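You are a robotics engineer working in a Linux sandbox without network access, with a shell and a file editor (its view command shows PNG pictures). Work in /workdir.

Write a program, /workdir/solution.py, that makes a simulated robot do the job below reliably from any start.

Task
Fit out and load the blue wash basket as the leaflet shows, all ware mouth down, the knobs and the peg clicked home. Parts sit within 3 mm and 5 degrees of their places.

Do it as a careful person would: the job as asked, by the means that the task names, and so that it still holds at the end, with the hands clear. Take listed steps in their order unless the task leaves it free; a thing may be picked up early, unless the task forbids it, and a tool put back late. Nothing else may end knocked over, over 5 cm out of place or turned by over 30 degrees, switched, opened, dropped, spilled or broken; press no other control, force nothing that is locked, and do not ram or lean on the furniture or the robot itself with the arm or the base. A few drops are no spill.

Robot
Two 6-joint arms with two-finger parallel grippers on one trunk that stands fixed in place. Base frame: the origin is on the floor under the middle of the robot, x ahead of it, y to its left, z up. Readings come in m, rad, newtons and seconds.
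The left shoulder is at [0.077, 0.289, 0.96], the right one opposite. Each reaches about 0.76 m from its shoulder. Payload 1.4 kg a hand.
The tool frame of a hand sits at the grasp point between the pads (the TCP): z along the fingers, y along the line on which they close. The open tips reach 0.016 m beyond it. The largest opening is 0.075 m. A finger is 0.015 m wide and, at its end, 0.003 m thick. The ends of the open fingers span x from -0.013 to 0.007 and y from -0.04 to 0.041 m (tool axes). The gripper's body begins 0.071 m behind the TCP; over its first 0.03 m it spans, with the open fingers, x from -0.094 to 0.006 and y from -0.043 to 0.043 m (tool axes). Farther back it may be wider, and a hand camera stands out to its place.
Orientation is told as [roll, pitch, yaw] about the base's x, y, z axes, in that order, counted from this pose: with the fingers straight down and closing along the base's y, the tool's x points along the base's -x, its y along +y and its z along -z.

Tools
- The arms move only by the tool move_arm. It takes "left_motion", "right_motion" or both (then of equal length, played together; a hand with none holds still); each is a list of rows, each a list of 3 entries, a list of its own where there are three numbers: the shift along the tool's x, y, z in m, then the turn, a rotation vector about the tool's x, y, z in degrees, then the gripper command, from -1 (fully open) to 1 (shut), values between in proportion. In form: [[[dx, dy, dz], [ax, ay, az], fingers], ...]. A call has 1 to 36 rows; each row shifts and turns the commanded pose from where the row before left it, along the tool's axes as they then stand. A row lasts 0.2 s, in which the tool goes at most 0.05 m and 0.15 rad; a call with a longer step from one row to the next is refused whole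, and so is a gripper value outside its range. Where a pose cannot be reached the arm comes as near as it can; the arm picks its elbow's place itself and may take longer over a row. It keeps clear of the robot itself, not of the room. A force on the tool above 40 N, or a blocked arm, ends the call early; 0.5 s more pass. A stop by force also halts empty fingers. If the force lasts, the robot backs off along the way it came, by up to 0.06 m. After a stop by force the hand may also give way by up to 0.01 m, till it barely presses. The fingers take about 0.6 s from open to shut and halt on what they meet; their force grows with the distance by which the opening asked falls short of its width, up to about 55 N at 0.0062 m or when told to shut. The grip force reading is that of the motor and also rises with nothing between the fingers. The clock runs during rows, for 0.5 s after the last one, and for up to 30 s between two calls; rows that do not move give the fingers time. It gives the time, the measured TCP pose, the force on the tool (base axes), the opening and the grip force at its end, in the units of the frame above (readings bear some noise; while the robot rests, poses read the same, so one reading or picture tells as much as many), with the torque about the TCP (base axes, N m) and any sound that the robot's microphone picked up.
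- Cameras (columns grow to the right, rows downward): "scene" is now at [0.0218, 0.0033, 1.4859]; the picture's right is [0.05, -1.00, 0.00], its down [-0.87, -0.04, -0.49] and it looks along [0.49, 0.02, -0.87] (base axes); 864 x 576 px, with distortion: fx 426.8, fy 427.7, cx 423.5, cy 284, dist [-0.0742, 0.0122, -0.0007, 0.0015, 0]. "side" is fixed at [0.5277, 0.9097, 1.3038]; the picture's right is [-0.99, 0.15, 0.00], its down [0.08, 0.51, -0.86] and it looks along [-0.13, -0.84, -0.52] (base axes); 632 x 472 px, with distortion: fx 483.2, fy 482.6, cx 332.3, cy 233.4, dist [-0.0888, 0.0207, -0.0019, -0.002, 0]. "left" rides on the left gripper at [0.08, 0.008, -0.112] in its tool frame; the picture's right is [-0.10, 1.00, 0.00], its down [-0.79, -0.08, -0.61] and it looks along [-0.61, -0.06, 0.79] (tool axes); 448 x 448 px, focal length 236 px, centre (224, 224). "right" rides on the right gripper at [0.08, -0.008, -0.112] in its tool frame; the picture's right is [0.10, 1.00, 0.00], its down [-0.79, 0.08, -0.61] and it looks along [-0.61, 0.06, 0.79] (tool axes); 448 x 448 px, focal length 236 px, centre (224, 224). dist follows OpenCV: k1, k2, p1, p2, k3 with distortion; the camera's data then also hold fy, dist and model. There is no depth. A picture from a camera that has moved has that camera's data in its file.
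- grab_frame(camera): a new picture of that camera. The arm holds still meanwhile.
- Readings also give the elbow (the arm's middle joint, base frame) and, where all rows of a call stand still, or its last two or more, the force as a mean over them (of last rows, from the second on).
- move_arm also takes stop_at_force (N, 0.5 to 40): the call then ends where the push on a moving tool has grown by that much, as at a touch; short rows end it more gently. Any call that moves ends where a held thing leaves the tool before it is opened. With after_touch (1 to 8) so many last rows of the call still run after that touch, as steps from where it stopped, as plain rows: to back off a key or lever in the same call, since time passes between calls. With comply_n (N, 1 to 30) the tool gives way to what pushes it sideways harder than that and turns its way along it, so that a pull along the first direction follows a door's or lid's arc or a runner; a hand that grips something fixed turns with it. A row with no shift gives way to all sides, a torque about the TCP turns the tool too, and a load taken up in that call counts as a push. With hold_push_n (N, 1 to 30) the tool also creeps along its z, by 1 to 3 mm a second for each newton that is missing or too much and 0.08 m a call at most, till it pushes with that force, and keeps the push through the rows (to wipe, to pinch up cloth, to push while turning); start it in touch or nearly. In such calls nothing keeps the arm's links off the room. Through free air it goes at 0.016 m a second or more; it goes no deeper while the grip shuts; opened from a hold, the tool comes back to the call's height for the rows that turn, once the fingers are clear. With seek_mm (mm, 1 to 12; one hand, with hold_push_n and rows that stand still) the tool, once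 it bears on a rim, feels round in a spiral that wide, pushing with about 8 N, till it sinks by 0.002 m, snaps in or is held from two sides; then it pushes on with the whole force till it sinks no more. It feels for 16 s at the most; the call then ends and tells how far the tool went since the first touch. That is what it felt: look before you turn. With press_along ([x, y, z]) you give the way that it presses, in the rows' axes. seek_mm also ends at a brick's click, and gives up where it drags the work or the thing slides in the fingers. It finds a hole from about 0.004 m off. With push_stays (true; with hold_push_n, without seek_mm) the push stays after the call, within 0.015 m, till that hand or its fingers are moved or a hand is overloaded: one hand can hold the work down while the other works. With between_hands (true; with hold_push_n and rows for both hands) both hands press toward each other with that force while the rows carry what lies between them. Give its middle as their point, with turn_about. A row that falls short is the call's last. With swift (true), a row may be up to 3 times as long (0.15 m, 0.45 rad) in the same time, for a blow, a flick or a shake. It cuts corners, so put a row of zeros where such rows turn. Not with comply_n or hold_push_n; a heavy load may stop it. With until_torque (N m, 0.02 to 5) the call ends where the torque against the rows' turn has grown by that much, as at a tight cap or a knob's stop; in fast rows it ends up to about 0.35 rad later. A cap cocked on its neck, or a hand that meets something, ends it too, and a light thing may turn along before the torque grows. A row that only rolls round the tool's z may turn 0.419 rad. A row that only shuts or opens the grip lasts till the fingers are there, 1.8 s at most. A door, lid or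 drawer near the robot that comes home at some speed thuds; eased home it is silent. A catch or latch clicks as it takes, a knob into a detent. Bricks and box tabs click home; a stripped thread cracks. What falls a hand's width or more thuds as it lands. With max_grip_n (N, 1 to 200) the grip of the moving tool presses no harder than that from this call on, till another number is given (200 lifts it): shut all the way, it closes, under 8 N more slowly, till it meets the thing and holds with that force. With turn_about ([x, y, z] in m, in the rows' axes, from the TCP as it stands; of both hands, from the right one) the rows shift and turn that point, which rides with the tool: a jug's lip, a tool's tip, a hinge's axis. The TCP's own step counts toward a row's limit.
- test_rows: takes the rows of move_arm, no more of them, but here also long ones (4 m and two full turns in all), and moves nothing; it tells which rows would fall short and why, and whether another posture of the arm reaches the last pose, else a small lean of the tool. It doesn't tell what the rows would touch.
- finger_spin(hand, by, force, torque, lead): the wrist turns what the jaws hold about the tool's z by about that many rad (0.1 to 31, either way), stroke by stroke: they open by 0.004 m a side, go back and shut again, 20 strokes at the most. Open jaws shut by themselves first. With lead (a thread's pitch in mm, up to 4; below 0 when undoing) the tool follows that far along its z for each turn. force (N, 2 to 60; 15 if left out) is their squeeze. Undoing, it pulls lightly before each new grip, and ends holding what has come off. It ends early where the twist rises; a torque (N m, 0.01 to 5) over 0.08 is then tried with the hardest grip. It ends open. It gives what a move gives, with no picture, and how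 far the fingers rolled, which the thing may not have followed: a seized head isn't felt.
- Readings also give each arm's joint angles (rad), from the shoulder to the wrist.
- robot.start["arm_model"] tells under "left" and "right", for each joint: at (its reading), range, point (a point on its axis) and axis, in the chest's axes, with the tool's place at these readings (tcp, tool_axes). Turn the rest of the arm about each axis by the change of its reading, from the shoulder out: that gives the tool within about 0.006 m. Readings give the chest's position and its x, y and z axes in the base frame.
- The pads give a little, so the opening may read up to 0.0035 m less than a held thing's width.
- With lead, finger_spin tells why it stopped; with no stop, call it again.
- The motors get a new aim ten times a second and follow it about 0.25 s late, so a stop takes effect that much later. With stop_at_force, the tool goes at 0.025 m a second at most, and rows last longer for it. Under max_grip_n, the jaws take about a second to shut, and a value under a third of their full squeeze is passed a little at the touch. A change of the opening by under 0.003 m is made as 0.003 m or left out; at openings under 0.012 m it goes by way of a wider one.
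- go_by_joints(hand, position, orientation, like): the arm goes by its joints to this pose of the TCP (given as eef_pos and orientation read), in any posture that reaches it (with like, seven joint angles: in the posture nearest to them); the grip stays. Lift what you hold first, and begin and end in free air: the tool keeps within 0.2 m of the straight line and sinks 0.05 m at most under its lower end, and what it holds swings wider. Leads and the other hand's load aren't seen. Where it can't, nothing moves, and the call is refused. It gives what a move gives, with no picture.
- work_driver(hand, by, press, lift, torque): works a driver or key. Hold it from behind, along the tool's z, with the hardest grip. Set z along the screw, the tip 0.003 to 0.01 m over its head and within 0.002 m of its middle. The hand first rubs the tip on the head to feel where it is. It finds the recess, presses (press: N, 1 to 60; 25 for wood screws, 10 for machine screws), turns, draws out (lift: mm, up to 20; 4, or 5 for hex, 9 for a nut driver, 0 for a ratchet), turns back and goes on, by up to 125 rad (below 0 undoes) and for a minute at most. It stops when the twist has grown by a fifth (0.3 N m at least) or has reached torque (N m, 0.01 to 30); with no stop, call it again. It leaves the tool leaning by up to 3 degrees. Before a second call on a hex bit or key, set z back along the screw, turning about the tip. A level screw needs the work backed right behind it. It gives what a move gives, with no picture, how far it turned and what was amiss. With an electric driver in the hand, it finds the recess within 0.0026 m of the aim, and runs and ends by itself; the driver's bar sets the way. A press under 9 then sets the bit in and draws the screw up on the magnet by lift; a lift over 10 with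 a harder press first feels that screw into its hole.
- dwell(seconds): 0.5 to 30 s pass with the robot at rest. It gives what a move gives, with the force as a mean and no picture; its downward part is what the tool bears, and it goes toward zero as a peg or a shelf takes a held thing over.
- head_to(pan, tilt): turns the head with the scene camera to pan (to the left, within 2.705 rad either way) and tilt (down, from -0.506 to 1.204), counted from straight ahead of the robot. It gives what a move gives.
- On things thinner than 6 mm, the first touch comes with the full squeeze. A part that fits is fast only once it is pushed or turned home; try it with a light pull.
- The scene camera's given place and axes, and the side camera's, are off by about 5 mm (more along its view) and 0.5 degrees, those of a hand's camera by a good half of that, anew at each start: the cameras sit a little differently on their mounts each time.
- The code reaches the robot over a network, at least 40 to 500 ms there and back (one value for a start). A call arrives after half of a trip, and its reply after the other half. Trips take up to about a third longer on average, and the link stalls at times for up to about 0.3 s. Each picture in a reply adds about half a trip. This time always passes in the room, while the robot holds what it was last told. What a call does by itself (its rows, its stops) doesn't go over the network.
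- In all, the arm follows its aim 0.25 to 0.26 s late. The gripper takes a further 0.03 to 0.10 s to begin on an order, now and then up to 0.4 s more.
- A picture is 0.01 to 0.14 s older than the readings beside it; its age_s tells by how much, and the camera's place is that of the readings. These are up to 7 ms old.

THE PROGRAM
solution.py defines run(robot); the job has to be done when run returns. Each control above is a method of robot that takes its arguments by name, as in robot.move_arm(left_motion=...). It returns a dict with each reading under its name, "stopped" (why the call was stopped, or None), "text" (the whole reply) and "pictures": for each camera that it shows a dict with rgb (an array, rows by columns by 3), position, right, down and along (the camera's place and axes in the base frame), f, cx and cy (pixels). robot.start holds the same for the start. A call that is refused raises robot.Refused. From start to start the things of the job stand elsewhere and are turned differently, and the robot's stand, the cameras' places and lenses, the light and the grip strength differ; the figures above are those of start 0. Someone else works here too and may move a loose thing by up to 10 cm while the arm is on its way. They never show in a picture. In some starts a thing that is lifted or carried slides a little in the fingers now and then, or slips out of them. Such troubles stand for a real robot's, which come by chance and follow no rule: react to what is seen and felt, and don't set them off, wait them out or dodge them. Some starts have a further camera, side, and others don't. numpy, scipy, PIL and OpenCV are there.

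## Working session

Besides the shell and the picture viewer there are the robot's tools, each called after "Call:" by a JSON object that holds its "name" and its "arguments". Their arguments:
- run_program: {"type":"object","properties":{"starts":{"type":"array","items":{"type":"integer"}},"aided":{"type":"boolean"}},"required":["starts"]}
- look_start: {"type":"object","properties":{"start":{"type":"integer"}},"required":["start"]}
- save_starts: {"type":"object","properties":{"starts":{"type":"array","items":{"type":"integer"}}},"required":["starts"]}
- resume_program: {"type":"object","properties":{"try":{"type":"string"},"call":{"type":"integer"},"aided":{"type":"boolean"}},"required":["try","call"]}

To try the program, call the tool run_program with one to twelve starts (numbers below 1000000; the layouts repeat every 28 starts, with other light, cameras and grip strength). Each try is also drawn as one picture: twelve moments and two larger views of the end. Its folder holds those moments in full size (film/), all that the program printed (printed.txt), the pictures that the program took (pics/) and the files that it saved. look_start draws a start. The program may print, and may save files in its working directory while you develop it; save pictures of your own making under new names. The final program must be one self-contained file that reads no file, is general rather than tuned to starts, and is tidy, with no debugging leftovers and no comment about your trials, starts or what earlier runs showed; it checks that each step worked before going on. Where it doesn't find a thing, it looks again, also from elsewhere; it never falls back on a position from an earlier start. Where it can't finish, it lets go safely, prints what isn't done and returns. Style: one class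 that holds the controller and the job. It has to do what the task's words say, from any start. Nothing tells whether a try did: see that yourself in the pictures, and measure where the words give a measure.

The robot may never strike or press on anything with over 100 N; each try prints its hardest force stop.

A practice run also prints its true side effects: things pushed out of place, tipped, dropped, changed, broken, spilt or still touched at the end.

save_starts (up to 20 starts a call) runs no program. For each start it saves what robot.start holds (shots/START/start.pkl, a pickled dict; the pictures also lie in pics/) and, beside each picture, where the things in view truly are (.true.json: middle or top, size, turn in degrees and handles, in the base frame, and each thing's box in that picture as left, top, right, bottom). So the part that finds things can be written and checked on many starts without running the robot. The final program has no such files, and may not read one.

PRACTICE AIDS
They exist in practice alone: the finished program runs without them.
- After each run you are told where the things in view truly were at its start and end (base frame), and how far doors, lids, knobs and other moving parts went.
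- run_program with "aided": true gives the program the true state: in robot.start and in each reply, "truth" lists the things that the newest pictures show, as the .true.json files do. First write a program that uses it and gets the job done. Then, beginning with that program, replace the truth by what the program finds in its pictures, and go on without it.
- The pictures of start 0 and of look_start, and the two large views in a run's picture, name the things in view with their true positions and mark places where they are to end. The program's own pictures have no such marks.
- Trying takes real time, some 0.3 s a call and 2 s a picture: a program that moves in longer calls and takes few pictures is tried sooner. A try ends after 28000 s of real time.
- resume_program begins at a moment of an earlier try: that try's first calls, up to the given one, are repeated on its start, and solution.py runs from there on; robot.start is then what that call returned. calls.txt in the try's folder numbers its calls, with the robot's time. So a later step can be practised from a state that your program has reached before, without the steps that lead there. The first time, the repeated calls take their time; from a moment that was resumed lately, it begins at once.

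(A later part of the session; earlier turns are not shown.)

View /workdir/v/a.png

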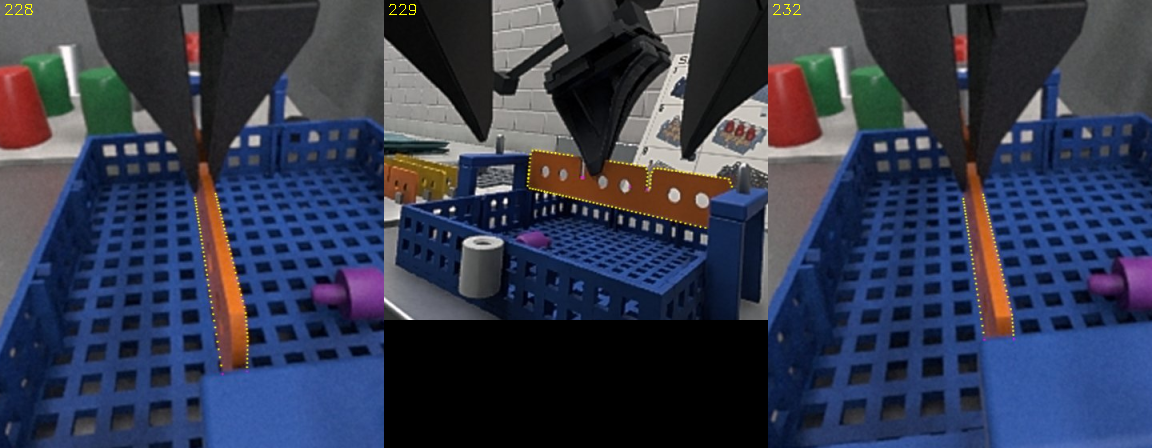

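```bash
cd /workdir; ls; wc -l src/*; cat build.sh dev.sh; cat dev/tail.py; cat src/a_*.py src/b_*.py src/c_*.py
```

```text
__pycache__
build.sh
dev
dev.sh
kin.py
mont.py
pics
rect.py
runs
shots
solution.py
src
start0
v
  141 src/a_geom.py
   92 src/b_shape.py
  184 src/c_models.py
  191 src/d_vision.py
  178 src/e_find.py
  210 src/f_control.py
  124 src/g_plan.py
  249 src/h_look.py
  335 src/i_job.py
 1704 total
#!/bin/bash
cd /workdir; cat src/[a-z]_*.py "$@" > solution.py; python3 -m py_compile solution.py && date
#!/bin/bash
# dev.sh [only-list|all] [run-dir call]
cd /workdir; : > dev/_opt.py
[ -n "$1" ] && [ "$1" != all ] && echo "_ONLY='$1'.split(',')" >> dev/_opt.py
[ -n "$2" ] && python3 -c "
import base64,zlib,sys
print('_STATE=%r;_CALL=$3'%base64.b64encode(zlib.compress(open('runs/$2/st%04d.pkl'%$3,'rb').read())))" >> dev/_opt.py
./build.sh dev/_opt.py dev/tail.py

# ================= development only
import pickle, time, io, base64, zlib, traceback
np.set_printoptions(precision=1, suppress=True, linewidth=200)
_G = globals(); _N = [0]; _LOG = []; _CLOCK = [0]; _SAVE = _G.get('_SAVE', True)
_IDS = {id(k): ('k', i) for i, k in enumerate(STEPS)}
_IDS.update({id(T): ('p', i, n) for i, k in enumerate(STEPS) for n, T in enumerate(k.places)})
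class _P(pickle.Pickler):
    def persistent_id(self, o): return _IDS.get(id(o))
class _U(pickle.Unpickler):
    def persistent_load(self, p): return STEPS[p[1]] if p[0] == 'k' else STEPS[p[1]].places[p[2]]
def _dump(j):
    b = io.BytesIO(); d = {k: v for k, v in vars(j).items() if k not in ('robot', 'numbers', 'prepare', 'do_step')}
    d['reply'] = {k: v for k, v in d['reply'].items() if k not in ('pictures', 'truth', 'arm_model')}; _P(b).dump(d); return b.getvalue()
_OUT = open('dbg.txt', 'w') if _SAVE else None
def _say(*a): print('%d|%.0f' % (_N[0], _CLOCK[0]), *a, flush=True, file=_OUT)
class _Robot:
    def __init__(s, r): s.r = r; s.start = r.start; s.Refused = r.Refused; _LOG.append(('start', {}, {k: v for k, v in r.start.items() if k != 'pictures'}))
    def __getattr__(s, name):
        def call(**kw):
            _N[0] += 1; r = getattr(s.r, name)(**kw); _CLOCK[0] = r.get('clock', _CLOCK[0]); q = dict(r)
            q['pictures'] = {c: {k: (cv2.imencode('.png', v)[1] if k == 'rgb' else v) for k, v in p.items()} for c, p in (r.get('pictures') or {}).items()} if _SAVE else {}
            _LOG.append((name, kw, q))
            if r.get('stopped'): _say('  STOP', r['stopped'][:110])
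            for line in r.get('text', '').split('\n'):
                if any(w in line.lower() for w in ('heard',)): _say('  SOUND', line[:120])
            return r
        return call
def _overlay(view, fit, tag):
    if not _SAVE or not hasattr(fit, 'pixels'): return
    im = cv2.resize(view.rgb.clip(0, 255).astype(np.uint8), None, fx=2, fy=2, interpolation=cv2.INTER_CUBIC)
    for p, f in zip(fit.pixels, fit.found): cv2.circle(im, tuple(int(x) for x in np.round((p * 2 + .5) * 16)), 10, (255, 255, 0) if f > .4 else (255, 0, 255), -1, cv2.LINE_AA, 4)
    if im.shape[0] == 896: im = im[:640][::-1, ::-1]
    cv2.imwrite('o%04d_%s.jpg' % (_N[0], tag), np.ascontiguousarray(im[..., ::-1]), [1, 85])
_last = {}
def _keep(name):
    f = _G[name]
    def g(*a, **k): _last[name] = r = f(*a, **k); return r
    _G[name] = g
_keep('fit_basket'); _keep('track_part')
def _mm(A, B): v = to_vector(inv(A) @ B); return '%s%s' % (A[:3, :3] @ v[:3] * 1e3, np.degrees(A[:3, :3] @ v[3:]))
def _where(T): return '%s ax%s' % (np.round(T[:3, 3] * 1e3).astype(int), np.round(T[:3, 2] * 100).astype(int))
def _wrap(name, before=None, after=None):
    f = getattr(BasketLoader, name)
    def g(self, *a, **k):
        m = before(self, *a, **k) if before else None; r = f(self, *a, **k)
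        if after: after(self, r, m, *a, **k)
        return r
    setattr(BasketLoader, name, g)
_wrap('sight_basket', lambda j, v, *a, **k: inv(j.tool(v.hand)) @ j.basket(), lambda j, r, m, v, *a, **k: (
    _say('   B', v.hand[0], r, '%.2f %.2f n%d' % (_last['fit_basket'].score, _last['fit_basket'].rim, _last['fit_basket'].count), _mm(j.basket() @ inv(m), j.tool(v.hand))),
    (not r or _last['fit_basket'].score < .45) and _overlay(v, _last['fit_basket'], 'B' + v.hand[0])))
_wrap('sight_part', lambda j, v, p, *a, **k: j.pose_of(p), lambda j, r, m, v, p, *a, **k: (
    _say('   P', v.hand[0], p.kind.name[:5], p.frame, r, '%.2f n%d s%.1f' % (_last['track_part'].score, _last['track_part'].count, getattr(_last['track_part'], 'swell', 9)), _mm(m, j.pose_of(p))), _overlay(v, _last['track_part'], 'P' + v.hand[0])))
_wrap('survey', None, lambda j, r, m: (_say('survey', r, _where(j.basket()), round(np.degrees(j.state[20])), len(j.parts)), [_say('  ', p.kind.name, _where(j.pose_of(p))) for p in j.parts if p.kind in (PEG, KNOB, GRID)]))
_wrap('calibrate', None, lambda j, r, m, h: _say('calibrate', h, r, np.degrees(j.errors(h)[0]), j.errors(h)[1] * 1e3, (j.arms[h].mount - CAMERA_IN_TOOL[h])[:3, 3] * 1e3))
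_wrap('drag_basket', None, lambda j, r, m, h, route: _say('drag', r, len(route), _where(j.basket()), round(np.degrees(j.state[20])), 'goal', _where(route[-1])))
_wrap('examine', None, lambda j, r, m, p: _say(' examine', p.kind.name, r, _where(j.pose_of(p)), getattr(p, 'note', '')))
_wrap('search', None, lambda j, r, m, k: _say(' search', k.name, r, [_where(j.pose_of(p)) for p in j.of_kind(k) if p.place is None]))
_wrap('plan', lambda j, *a, **k: time.process_time(), lambda j, r, m, *a, **k: _say('PLAN', None if r is None else '%s %s %s tilt %.0f w%.0f cost %.0f -> %s %s t%.0f' % (
    r.part.kind.name, _where(j.pose_of(r.part)), r.hand, -np.degrees(np.arctan2(r.grip[2, 0], -r.grip[2, 2])), r.width * 1e3, r.cost, 'stage' if r.target.place is None else 'place', _where(j.pose_of(r.target)), time.process_time() - m)))
_wrap('pick', None, lambda j, r, m, mv: _say(' pick', r, 'open %.1f' % (1e3 * j.opening(mv.hand)), 'F %.0f' % j.reply[mv.hand + '_finger_force']))
_wrap('watch', None, lambda j, r, m, h, p: (_say('   W', h[0], r is not None, '%.2f %.2f n%d' % (_last['fit_basket'].score, _last['fit_basket'].rim, _last['fit_basket'].count))))
_wrap('push', None, lambda j, r, m, h, T, p, f: _say('    g push %.0f' % f[-1], r, _mm(T, j.tool(h)), 'z%.1f' % (1e3 * (j.tool(h)[2, 3] - TABLE)), np.array(j.reply[h + '_wrist_force'])))
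_wrap('observe', None, lambda j, r, m, mv, *a: _say('   O', r, (j.offsets(mv) * 1e3).round(1).tolist()))
_wrap('set_aside', None, lambda j, r, m, mv: _say(' set_aside', j.held(mv.hand) is None))
_wrap('put', None, lambda j, r, m, mv: _say(' put', r))
_wrap('glide', None, lambda j, r, m, h, T, *a, **k: _say('    g', r, _mm(T, j.tool(h)), 'z%.1f' % (1e3 * (j.tool(h)[2, 3] - TABLE)), np.array(j.reply[h + '_wrist_force'])))
_wrap('check_place', None, lambda j, r, m, p, t, *a: _say('CHECK', p.kind.name, r, _mm(pose(t.T[:3, 3], p.T[:3, :3]), p.T)[:-10], 'turn %.1f' % np.degrees(misplacement(p.kind, p.T, t.T)[1])))
def _check(j, r, m, *a, **k):
    if _SAVE: open('st%04d.pkl' % _N[0], 'wb').write(_dump(j))
_wrap('fit_one', None, _check); _wrap('prepare', None, _check)
def run(robot):
    t = time.process_time(); robot = _Robot(robot)
    try:
        if '_STATE' in _G:
            j = BasketLoader.__new__(BasketLoader); vars(j).update(_U(io.BytesIO(zlib.decompress(base64.b64decode(_STATE)))).load())
            j.robot, j.numbers, j.prepare, _N[0] = robot, count(1000), lambda: True, _CALL
        else: j = BasketLoader(robot)
        step = j.do_step
        def do_step(k):
            if '_ONLY' in _G and k.name[:2] not in _ONLY: return True
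            r = step(k); _say('STEP', k.name, r)
            return r or not any(j.held(h) for h in SIDE)
        j.do_step = do_step
        _G['_J'] = j; j.run()
    except Exception: print(traceback.format_exc()[-700:]); _say(traceback.format_exc())
    finally:
        if _SAVE: pickle.dump(_LOG, open('log.pkl', 'wb'))
    print('cpu %.0f calls %d' % (time.process_time() - t, _N[0]))
"""Fits out and loads the wash basket: peg, dividers, ware mouth down, hold-down grid and lock knobs."""
from itertools import chain, count, product
from types import SimpleNamespace as Record

import cv2
import numpy as np
from scipy.spatial.transform import Rotation

# ---------------------------------------------------------------- poses

TABLE = 0.74
UP = np.array([0.0, 0.0, 1.0])
FINGERS_DOWN = np.diag([-1.0, 1.0, -1.0])
SIDE = {"left": 1, "right": -1}
OTHER = {"left": "right", "right": "left"}
rad = np.radians


def rx(a):
    return np.array([[1, 0, 0], [0, np.cos(a), -np.sin(a)], [0, np.sin(a), np.cos(a)]])


def ry(a):
    return np.array([[np.cos(a), 0, np.sin(a)], [0, 1, 0], [-np.sin(a), 0, np.cos(a)]])


def rz(a):
    return np.array([[np.cos(a), -np.sin(a), 0], [np.sin(a), np.cos(a), 0], [0, 0, 1]])


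def pose(place=(0, 0, 0), turn=None):
    T = np.eye(4)
    T[:3, 3] = place
    if turn is not None:
        T[:3, :3] = turn
    return T


def inv(T):
    return pose(-T[:3, :3].T @ T[:3, 3], T[:3, :3].T)


def apply(T, points):
    return np.asarray(points) @ T[:3, :3].T + T[:3, 3]


def shifted(T, by):
    return pose(T[:3, 3] + by, T[:3, :3])


def to_pose(x):
    return pose(x[:3], cv2.Rodrigues(np.array(x[3:], float))[0])


def to_vector(T):
    return np.r_[T[:3, 3], Rotation.from_matrix(T[:3, :3]).as_rotvec()]


def yaw_of(T):
    return np.arctan2(T[1, 0], T[0, 0])


def wrap(a, period=2 * np.pi):
    return (a + period / 2) % period - period / 2


def unit(v):
    return v / (np.linalg.norm(v, axis=-1, keepdims=True) + 1e-12)


def tool_axes(yaw, tilt=0.0):
    """Tool axes with the fingers down; a positive tilt lowers the camera's side."""
    return rz(yaw) @ ry(-tilt) @ FINGERS_DOWN


def level_path(a, b):
    """Poses that slide and turn from a to b on the table, in small steps."""
    shift, turn = (b - a)[:3, 3], wrap(yaw_of(b) - yaw_of(a))
    n = int(max(np.linalg.norm(shift) / 0.012, abs(turn) / 0.07) + 0.8)
    return [pose(a[:3, 3] + shift * (i + 1) / n, rz(yaw_of(a) + turn * (i + 1) / n)) for i in range(n)]


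def spread_out(points, gap):
    kept = []
    for point in points:
        if all(np.linalg.norm(point - other) > gap for other in kept):
            kept.append(point)
    return kept


# ---------------------------------------------------------------- arm kinematics

JOINT_LOW = np.array([-2.5, -1.53, 0.3, -1.535, 0.035, -2.059])
JOINT_HIGH = np.array([2.5, 2.059, 3.05, 1.535, 3.1, 2.059])
UPPER_ARM, FOREARM, WRIST = 0.264, np.array([0.245, 0, 0.06]), 0.074
WRIST_TO_TCP = np.array([-0.044, 0, -0.1663])


def links(hand, q):
    """The places of shoulder, elbow, wrist and wrist pivot, and the tool's pose."""
    s = SIDE[hand]
    plane = rz(-s * q[0])
    shoulder = np.array([0.06, 0.3 * s, 0.96]) + plane @ [0.02, 0, 0]
    elbow = shoulder + plane @ ry(q[1]) @ [0, 0, UPPER_ARM]
    wrist = elbow + plane @ ry(q[1] + q[2] - np.pi / 2) @ FOREARM
    turn = plane @ ry(q[1] + q[2] + q[3] - np.pi)
    pivot = wrist - WRIST * turn[:, 2]
    turn = turn @ rx(s * (q[4] - np.pi / 2)) @ rz(s * q[5])
    return shoulder, elbow, wrist, pivot, pose(pivot + turn @ WRIST_TO_TCP, turn @ FINGERS_DOWN)


def forward(hand, q):
    return links(hand, q)[-1]


def joint_path(a, b, step=0.085):
    """Joint angles from a to b, by that many rad a row at the most, easing out and in."""
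    most = np.abs((b - a) * [1, 1, 0.8, 0.7, 0.7, 0.65]).max()
    n = int(most / step) + 1
    return [a + (b - a) * share for share in [0.3 / n, *np.arange(1, n) / n, 1 - 0.3 / n, 1]] if most > 0.002 else [b]


def inverse(hand, T):
    """The six joint angles for a tool pose, or None when it is out of reach."""
    s = SIDE[hand]
    turn = T[:3, :3] @ FINGERS_DOWN
    w = T[:3, 3] - turn @ WRIST_TO_TCP - [0.06, 0.3 * s, 0.96]
    azimuth = np.arctan2(w[1], w[0])
    M = rz(-azimuth) @ turn
    pitch = np.arctan2(M[0, 2], M[2, 2])
    r, z = np.hypot(w[0], w[1]) - 0.02 + WRIST * np.sin(pitch), w[2] + WRIST * np.cos(pitch)
    fore = np.linalg.norm(FOREARM)
    cosine = (r * r + z * z - UPPER_ARM**2 - fore**2) / (2 * UPPER_ARM * fore)
    if abs(cosine) > 1:
        return None
    bend = np.arccos(cosine)
    shoulder = np.arctan2(r, z) - np.arctan2(fore * np.sin(bend), UPPER_ARM + fore * cosine)
    elbow = bend + np.arctan2(FOREARM[2], FOREARM[0])
    return np.array([-s * azimuth, shoulder, elbow, pitch + np.pi - shoulder - elbow,
                     np.pi / 2 - s * np.arcsin(np.clip(M[1, 2], -1, 1)), s * np.arctan2(M[1, 0], M[1, 1])])


# ---------------------------------------------------------------- shapes
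# A box is (x0, x1, y0, y1, z0, z1), a round is (x, y, z0, z1, r0, r1) and an
# edge point is (place, tangent, outward direction), all in the thing's frame.


def line_edges(a, b, outward, n):
    a, b = np.array(a, float), np.array(b, float)
    t = (np.arange(n)[:, None] + 0.5) / n
    return np.c_[a + t * (b - a), np.tile(unit(b - a), (n, 1)), np.tile(outward, (n, 1))]


def frame_edges(x0, x1, y0, y1, z, nx, ny, sign=1):
    return np.vstack([line_edges([x0, y0, z], [x1, y0, z], [0, -sign, 0], nx),
                      line_edges([x0, y1, z], [x1, y1, z], [0, sign, 0], nx),
                      line_edges([x0, y0, z], [x0, y1, z], [-sign, 0, 0], ny),
                      line_edges([x1, y0, z], [x1, y1, z], [sign, 0, 0], ny)])


def circle(n):
    a = np.arange(n) * 2 * np.pi / n
    return np.c_[np.cos(a), np.sin(a), 0 * a]


def box_corners(b):
    return np.array([[x, y, z] for x in b[:2] for y in b[2:4] for z in b[4:]], float)


def round_corners(r, n=40):
    return np.vstack([circle(n) * r[4] + [r[0], r[1], r[2]], circle(n) * r[5] + [r[0], r[1], r[3]]])


def shape(colour, boxes=(), rounds=(), hulls=None, edges=()):
    if hulls is None:
        hulls = [box_corners(b) for b in boxes] + [round_corners(r) for r in rounds]
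    return Record(colour=colour, boxes=np.array(boxes, float).reshape(-1, 6), hulls=hulls,
                  rounds=np.array(rounds, float).reshape(-1, 6), edges=np.vstack([np.zeros((0, 9)), *edges]))


def surface(form):
    """Points all over a shape."""
    boxes = [list(product(*(np.linspace(a, b, int((b - a) / 0.022) + 2) for a, b in zip(box[::2], box[1::2]))))
             for box in form.boxes]
    return np.vstack(boxes + [round_corners(r, 8) for r in form.rounds])


def hidden(eye, points, solids):
    """Which of the points cannot be seen from the eye because one of the (shape, pose) is between."""
    out = np.zeros(len(points), bool)
    for form, T in solids:
        p = apply(inv(T), points)
        d = apply(inv(T), eye) - p + 1e-9
        near = 0.001 / np.linalg.norm(d, axis=1)
        for b in form.boxes:
            t0, t1 = (b[0::2] - p) / d, (b[1::2] - p) / d
            out |= np.minimum(np.maximum(t0, t1).min(1), 1) > np.maximum(np.minimum(t0, t1).max(1), 0) + near
        for x, y, z0, z1, r0, r1 in form.rounds:
            t0, t1, o = (z0 - p[:, 2]) / d[:, 2], (z1 - p[:, 2]) / d[:, 2], p[:, :2] - [x, y]
            a = (d[:, :2] ** 2).sum(1)
            mid = -(o * d[:, :2]).sum(1) / a
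            half = np.sqrt(np.maximum(mid**2 - ((o * o).sum(1) - max(r0, r1) ** 2) / a, 0))
            out |= (np.minimum(np.minimum(np.maximum(t0, t1), mid + half), 1)
                    > np.maximum(np.maximum(np.minimum(t0, t1), mid - half), 0) + near)
    return out


def gaps(spheres, solids):
    """For each set of spheres (x, y, z, radius), how far it stays from the solids."""
    return (distance(spheres[..., :3].reshape(-1, 3), solids).reshape(spheres.shape[:2]) - spheres[..., 3]).min(1)


def sphere_gaps(spheres, others):
    """For each set of spheres, how far it stays from the other spheres."""
    apart = np.linalg.norm(spheres[:, :, None, :3] - others[:, :3], axis=-1)
    return (apart - spheres[:, :, None, 3] - others[:, 3]).min((1, 2))


def distance(points, solids):
    """The distance of each point from the nearest of the (shape, pose); negative inside."""
    out = np.full(len(points), 1.0)
    for form, T in solids:
        p = apply(inv(T), points)
        for b in form.boxes:
            d = np.maximum(b[0::2] - p, p - b[1::2])
            out = np.minimum(out, np.linalg.norm(np.maximum(d, 0), axis=1) + np.minimum(d.max(1), 0))
        for x, y, z0, z1, r0, r1 in form.rounds:
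            side = np.hypot(p[:, 0] - x, p[:, 1] - y) - np.interp(p[:, 2], [z0, z1], [r0, r1])
            end = np.maximum(z0 - p[:, 2], p[:, 2] - z1)
            out = np.minimum(out, np.hypot(np.maximum(side, 0), np.maximum(end, 0))
                             + np.minimum(np.maximum(side, end), 0))
    return out


# ---------------------------------------------------------------- the hand

CAMERA_IN_TOOL = {
    hand: pose([0.0801, 0.0079 * s, -0.1119 - 0.0007 * s], Rotation.from_matrix(
        [[-0.0976 * s, -0.7871, -0.6091], [0.9952, -0.0772 * s, -0.0597 * s], [0, -0.612, 0.7908]]).as_matrix())
    for hand, s in SIDE.items()}
FULL_OPENING = 0.075
PAD = np.array([-0.0005, 0, 0.009])
# Sections of a finger from the tip up: z, x of the back edge, x of the front edge, thickness.
FINGER = [(0.0169, 0.0035, 0.0036, 0.0034), (0.007, -0.0126, 0.0055, 0.0037), (-0.003, -0.0213, 0.0055, 0.0055),
          (-0.013, -0.0292, 0.0055, 0.0074), (-0.03, -0.043, 0.0055, 0.0148), (-0.061, -0.0716, 0.0055, 0.0275)]


def finger_hulls(opening):
    sections = []
    for z, back, front, thickness in FINGER:
        gap = 0.04 * max(0, 0.007 - z)
        sections.append(np.array([[back, gap, z], [front, thickness, z], [min(front, 0.004), gap, z]]))
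    return [(np.vstack(pair) + [0, opening / 2, 0]) * [1, s, 1]
            for s in (1, -1) for pair in zip(sections, sections[1:])]


FINGER_SPHERES = 54


def hand_spheres(hand, opening):
    """Spheres (x, y, z, radius) that stand for the fingers, the gripper's body and the camera."""
    table, spheres = np.array(FINGER[::-1]), []
    for z in (0.016, 0.012, 0.007, 0, -0.008, -0.016, -0.026, -0.04, -0.055):
        back, front, thickness = (np.interp(z, table[:, 0], table[:, i]) for i in (1, 2, 3))
        spheres += [(x, s * (opening / 2 + y), z, 0.001) for s in (1, -1)
                    for x, y in ((back, 0.001), (front, 0.001), (front, thickness))]
    spheres += [(x, y, -0.083, 0.016) for x in (-0.082, -0.044, -0.006) for y in (-0.032, 0, 0.032)]
    spheres += [(-0.044, 0, z, 0.036) for z in (-0.115, -0.15, -0.18)]
    spheres += [(x, 0, -0.125, 0.015) for x in (0.01, 0.035, 0.06)] + [(0.088, 0.008 * SIDE[hand], -0.128, 0.018)]
    return np.array(spheres)


def hand_shape(opening):
    """Boxes that stand for the hand where it blocks a view."""
    fingers = [(back, 0.0055, *sorted((s * opening / 2, s * (opening / 2 + thickness))), z0, z1) for s in (1, -1)
               for z0, z1, back, thickness in ((-0.003, 0.014, -0.012, 0.004), (-0.03, -0.003, -0.034, 0.01),
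                                               (-0.071, -0.03, -0.062, 0.022))]
    return shape("dark", fingers + [(-0.094, 0.006, -0.043, 0.043, -0.22, -0.071), (0, 0.105, -0.026, 0.026, -0.145, -0.11)])


def arm_spheres(hand, q):
    """Spheres round the wrist's motors and the forearm, in the base frame."""
    _, elbow, wrist, pivot, T = links(hand, q)
    outward = rz(-SIDE[hand] * q[5]).T @ [1, 0, 0] @ (T[:3, :3] @ FINGERS_DOWN).T
    return np.array([[*wrist, 0.05], [*(wrist + elbow) / 2, 0.055], [*(pivot + 0.06 * outward), 0.04],
                     [*(pivot + 0.06 * outward + 0.6 * (wrist - pivot)), 0.04]])


# ---------------------------------------------------------------- the things
# The basket's frame lies on the table under its middle, x toward a handle, the socket at -y.

FLOOR, RIM, HANDLE_TOP, STUD_TOP = 0.0075, 0.0455, 0.0785, 0.099
INNER, OUTER, POST, HOLE_PITCH = 0.0975, 0.1015, 0.1115, 0.01322
WALLS = [(INNER, OUTER, -OUTER, OUTER, 0, RIM), (-OUTER, -INNER, -OUTER, OUTER, 0, RIM),
         (-OUTER, OUTER, INNER, OUTER, 0, RIM), (-OUTER, OUTER, -OUTER, -INNER, 0, RIM)]
HANDLES = [(0.1017, 0.1213, -0.04, 0.04, 0, HANDLE_TOP), (-0.1213, -0.1017, -0.04, 0.04, 0, HANDLE_TOP)]
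BASKET = shape(
    "blue", WALLS + HANDLES + [(-INNER, INNER, -INNER, INNER, 0, FLOOR)],
    [(POST, 0, 0, STUD_TOP, 0.004, 0.004), (-POST, 0, 0, STUD_TOP, 0.004, 0.004), (0, -POST, 0, RIM, 0.01, 0.01)],
    [box_corners(b) for b in HANDLES + [(-OUTER, OUTER, -OUTER, OUTER, 0.0035, RIM)]],
    [frame_edges(x - 0.0038, x + 0.0038, y - 0.0038, y + 0.0038, FLOOR, 1, 1, -1)
     for x in np.arange(-7, 8) * HOLE_PITCH for y in np.arange(-7, 8) * HOLE_PITCH])
BASKET_TOP_EDGES = np.vstack([frame_edges(-OUTER, OUTER, -OUTER, OUTER, RIM, 40, 40),
                              frame_edges(-INNER, INNER, -INNER, INNER, RIM, 40, 40, -1)]
                             + [frame_edges(*b[:4], HANDLE_TOP, 5, 16) for b in HANDLES])
BASKET_FOOT = np.vstack([frame_edges(*b[:4], 0.004, n, n)[:, :3] for b, n in zip([(-OUTER, OUTER) * 2] + HANDLES, (16, 5, 5))]
                        + [box_corners((-OUTER, OUTER, -OUTER, OUTER, 0.004, 0.004)), 0.01 * circle(8) + [0, -POST, 0.004]])

# The trays' frames lie on the table under the middle of the ware and of the dividers.
TRAY_TOP, WARE_PITCH = 0.008, 0.083
WARE_TRAY = shape("white", [(-0.198, 0.126, -0.126, 0.126, 0, TRAY_TOP)])
RACK_TRAY = shape("white", [(-0.073, 0.256, -0.13, 0.13, 0, TRAY_TOP)])
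PEG_HOLDER = shape("white", rounds=[(-0.164, -0.085, 0, 0.023, 0.01, 0.01)])
RAILS = shape("white", [(-0.06, 0.06, y - 0.008, y + 0.008, 0, 0.02) for y in (-0.073, 0.073)])

# Room that the hands keep out of: the table, the robot's stand and, from the ware tray, the leaflet and the wall.
TABLE_TOP = (shape("grey", [(0, 2, -2, 2, 0, TABLE)]), np.eye(4))
STAND = (shape("grey", [(-0.4, 0.2, -0.6, 0.6, 0, 0.905)]), np.eye(4))
BACKDROP = shape("grey", [(0.135, 0.5, -0.15, 0.45, 0, 0.3), (-0.6, 0.5, -0.6, -0.33, 0, 0.8)])

# A part's frame lies in its middle (the peg's in the middle of its head), z up as it is to end.
CELL = 0.065


def turned_shape(colour, heights, radii, middle):
    return shape(colour, rounds=[(0, 0, z0 - middle, z1 - middle, r0, r1)
                                 for z0, z1, r0, r1 in zip(heights, heights[1:], radii, radii[1:])])


def divider_shape(colour, slots):
    """A plate with two slots in its upper (slots = 1) or lower edge."""
    def plate(corners):
        return np.array([[x, y, z * slots] for x, z in corners for y in (-0.0015, 0.0015)])

    hulls = [plate([(-0.095, -0.019), (0.095, -0.019), (0.097, -0.017), (-0.097, -0.017), (0.097, 0), (-0.097, 0)])]
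    for a, b in ((-0.097, -0.0347), (-0.0305, 0.0305), (0.0347, 0.097)):
        hulls.append(plate([(a, -0.01), (b, -0.01), (a, 0.014), (b, 0.014), (a + 0.0025, 0.019), (b - 0.0025, 0.019)]))
    return shape(colour, [(-0.097, 0.097, -0.0015, 0.0015, -0.019, 0.019)], hulls=hulls)


GRID_PITCH = np.array([0.0195, 0.0214])
GRID_HOLES = [frame_edges(x - 0.0072, x + 0.0072, y - 0.0081, y + 0.0081, -0.009, 2, 2, -1)
              for x in np.arange(-4.5, 5) * GRID_PITCH[0] for y in np.arange(-3.5, 4) * GRID_PITCH[1]]
GRID_BORDER = [line_edges([a * x0, b * y0, -0.009], [a * x1, b * y1, -0.009], [a * ox, b * oy, 0], n)
               for a in (1, -1) for b in (1, -1)
               for x0, y0, x1, y1, ox, oy, n in ((0, 0.088, 0.1, 0.088, 0, 1, 16), (0.1, 0.035, 0.1, 0.088, 1, 0, 9),
                                                 (0.1, 0.035, 0.1225, 0.035, 0, 1, 5),
                                                 (0.1225, 0, 0.1225, 0.035, 1, 0, 8))]
GRID_SHAPE = shape("grey", [(-0.1, 0.1, -0.088, 0.088, -0.013, -0.009), (-0.1225, 0.1225, -0.035, 0.035, -0.013, -0.009),
                            (-0.03, 0.03, -0.006, 0.006, -0.009, 0.013)], edges=GRID_HOLES + GRID_BORDER)


def grasp(height, tilt, along=0.0, yaw=0.0):
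    """The tool's pose in a part's frame, with the pads at that height and so far along it toward the camera."""
    return pose(turn=rz(yaw)) @ pose([-along, 0, height], tool_axes(0, rad(tilt))) @ pose(-PAD)


def make_kind(name, form, grip_at, width, squeeze, entry, places, turn=0.0):
    """A sort of part: where and how hard it is gripped, and how far above its place it starts to engage."""
    corners, is_round = np.vstack(form.hulls), len(form.rounds) > 0
    if is_round:
        tilts = [-135, -120, -105, -90, -75, -60, -48, -35, -20, -10, 0,
                 10, 18, 25, 31, 36, 40, 43, 46, 52, 56, 60, 64, 75, 90, 105, 120, 135]
        grasps = [(grasp(grip_at * np.sign(90 - abs(tilt)), tilt), width) for tilt in tilts]
        low, high = corners[:, 2].min(), corners[:, 2].max()
        grasps += [(pose([0, 0, (low + high) / 2], rx(s * np.pi / 2)) @ grasp(0, 0), high - low) for s in (1, -1)]
    else:
        along = 0.02 if width < 0.005 else 0.0
        grasps = [(grasp(grip_at, tilt, along), width) for tilt in (-10, 0, 10, 18, 25, 31, 36, 40)]
        if form is GRID_SHAPE:
            grasps += [(grasp(grip_at, tilt, yaw=np.pi / 2), 0.06) for tilt in (0, 10, 18, 25, 31, 36, 40)]
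    below = -corners[:, 2].min()
    feet = np.array([[x, 0, -below] for x in ([0] if is_round else corners[:, 0].max() * np.array([-1, 1]))])
    return Record(name=name, form=form, corners=corners, below=below, feet=feet, surface=surface(form),
                  round=is_round,
                  grasps=grasps, spins=np.array([pose(turn=rz(rad(a))) for a in range(0, 360, 10 if is_round else 180)]),
                  leeway=0.011 if width < 0.025 else 0.014, squeeze=squeeze, entry=entry, places=[pose([x, y, z + below], rz(turn)) for x, y, z in places])


def ware_row(y):
    return [(x, y, FLOOR) for x in (-CELL, 0, CELL)]


PEG = make_kind("peg", turned_shape("purple", [0, 0.002, 0.015, 0.0151, 0.032, 0.035],
                                    [0.0025, 0.004, 0.004, 0.01, 0.01, 0.008], 0.025),
                0.001, 0.02, 40, 0.015, [(0, -POST, RIM - 0.015)])
LOWER = make_kind("lower divider", divider_shape("orange", 1), 0.009, 0.003, 20, 0.038,
                  [(0, CELL / 2, FLOOR), (0, -CELL / 2, FLOOR)])
UPPER = make_kind("upper divider", divider_shape("yellow", -1), 0.009, 0.003, 20, 0.038,
                  [(-CELL / 2, 0, FLOOR), (CELL / 2, 0, FLOOR)], np.pi / 2)
SAUCE_POT = make_kind("sauce pot", turned_shape("steel", [0, 0.003, 0.058, 0.062], [0.0262, 0.0246, 0.0201, 0.018], 0.031),
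                      0.018, 0.042, 14, 0.038, ware_row(CELL))
TASTING_CUP = make_kind("tasting cup", turned_shape("red", [0, 0.064, 0.066], [0.0241, 0.0182, 0.0174], 0.033),
                        0.019, 0.039, 12, 0.038, ware_row(0))
MILK_POT = make_kind("milk pot", turned_shape("green", [0, 0.008, 0.02, 0.04, 0.056, 0.061],
                                              [0.0243, 0.0213, 0.0223, 0.0225, 0.0216, 0.0181], 0.0305),
                     0.017, 0.044, 14, 0.038, ware_row(-CELL))
GRID = make_kind("grid", GRID_SHAPE, 0.003, 0.012, 45, STUD_TOP - HANDLE_TOP, [(0, 0, HANDLE_TOP)])
KNOB = make_kind("knob", turned_shape("dark", [0, 0.015, 0.018, 0.02], [0.0114, 0.0114, 0.0104, 0.006], 0.01),
                 0.0025, 0.022, 45, STUD_TOP - HANDLE_TOP - 0.004,
                 [(-POST, 0, HANDLE_TOP + 0.004), (POST, 0, HANDLE_TOP + 0.004)])
WARE, DIVIDERS, PUSH_FITS = (SAUCE_POT, TASTING_CUP, MILK_POT), (LOWER, UPPER), (PEG, KNOB)
STEPS = (PEG, *DIVIDERS, *WARE, GRID, KNOB)


# Ways to take hold of the basket, by a wall or by the end of a handle, each with the opening that it needs.
BASKET_GRASPS = [(pose(turn=rz(side * np.pi / 2)) @ pose([along * s, out, 0], rz(way)) @ grasp(height, tilt, 0.007), opening)
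                 for sides, along, out, height, opening in ((range(4), 0.066, INNER + 0.002, RIM - 0.013, 0.021),
                                                            ((1, 3), 0.034, POST, HANDLE_TOP - 0.01, 0.033))
                 for side, s, way, tilt in product(sides, (1, -1), (0, np.pi), (0, 15, 30))]


def misplacement(kind, T, place):
    """How far a part at T is shifted and turned from a place, whichever way round it may be."""
    turn = min(np.linalg.norm(to_vector(inv(place @ spin) @ T)[3:]) for spin in kind.spins)
    return np.linalg.norm((T - place)[:3, 3]), np.arccos(np.clip(T[:3, 2] @ place[:3, 2], -1, 1)) if kind.round else turn
```

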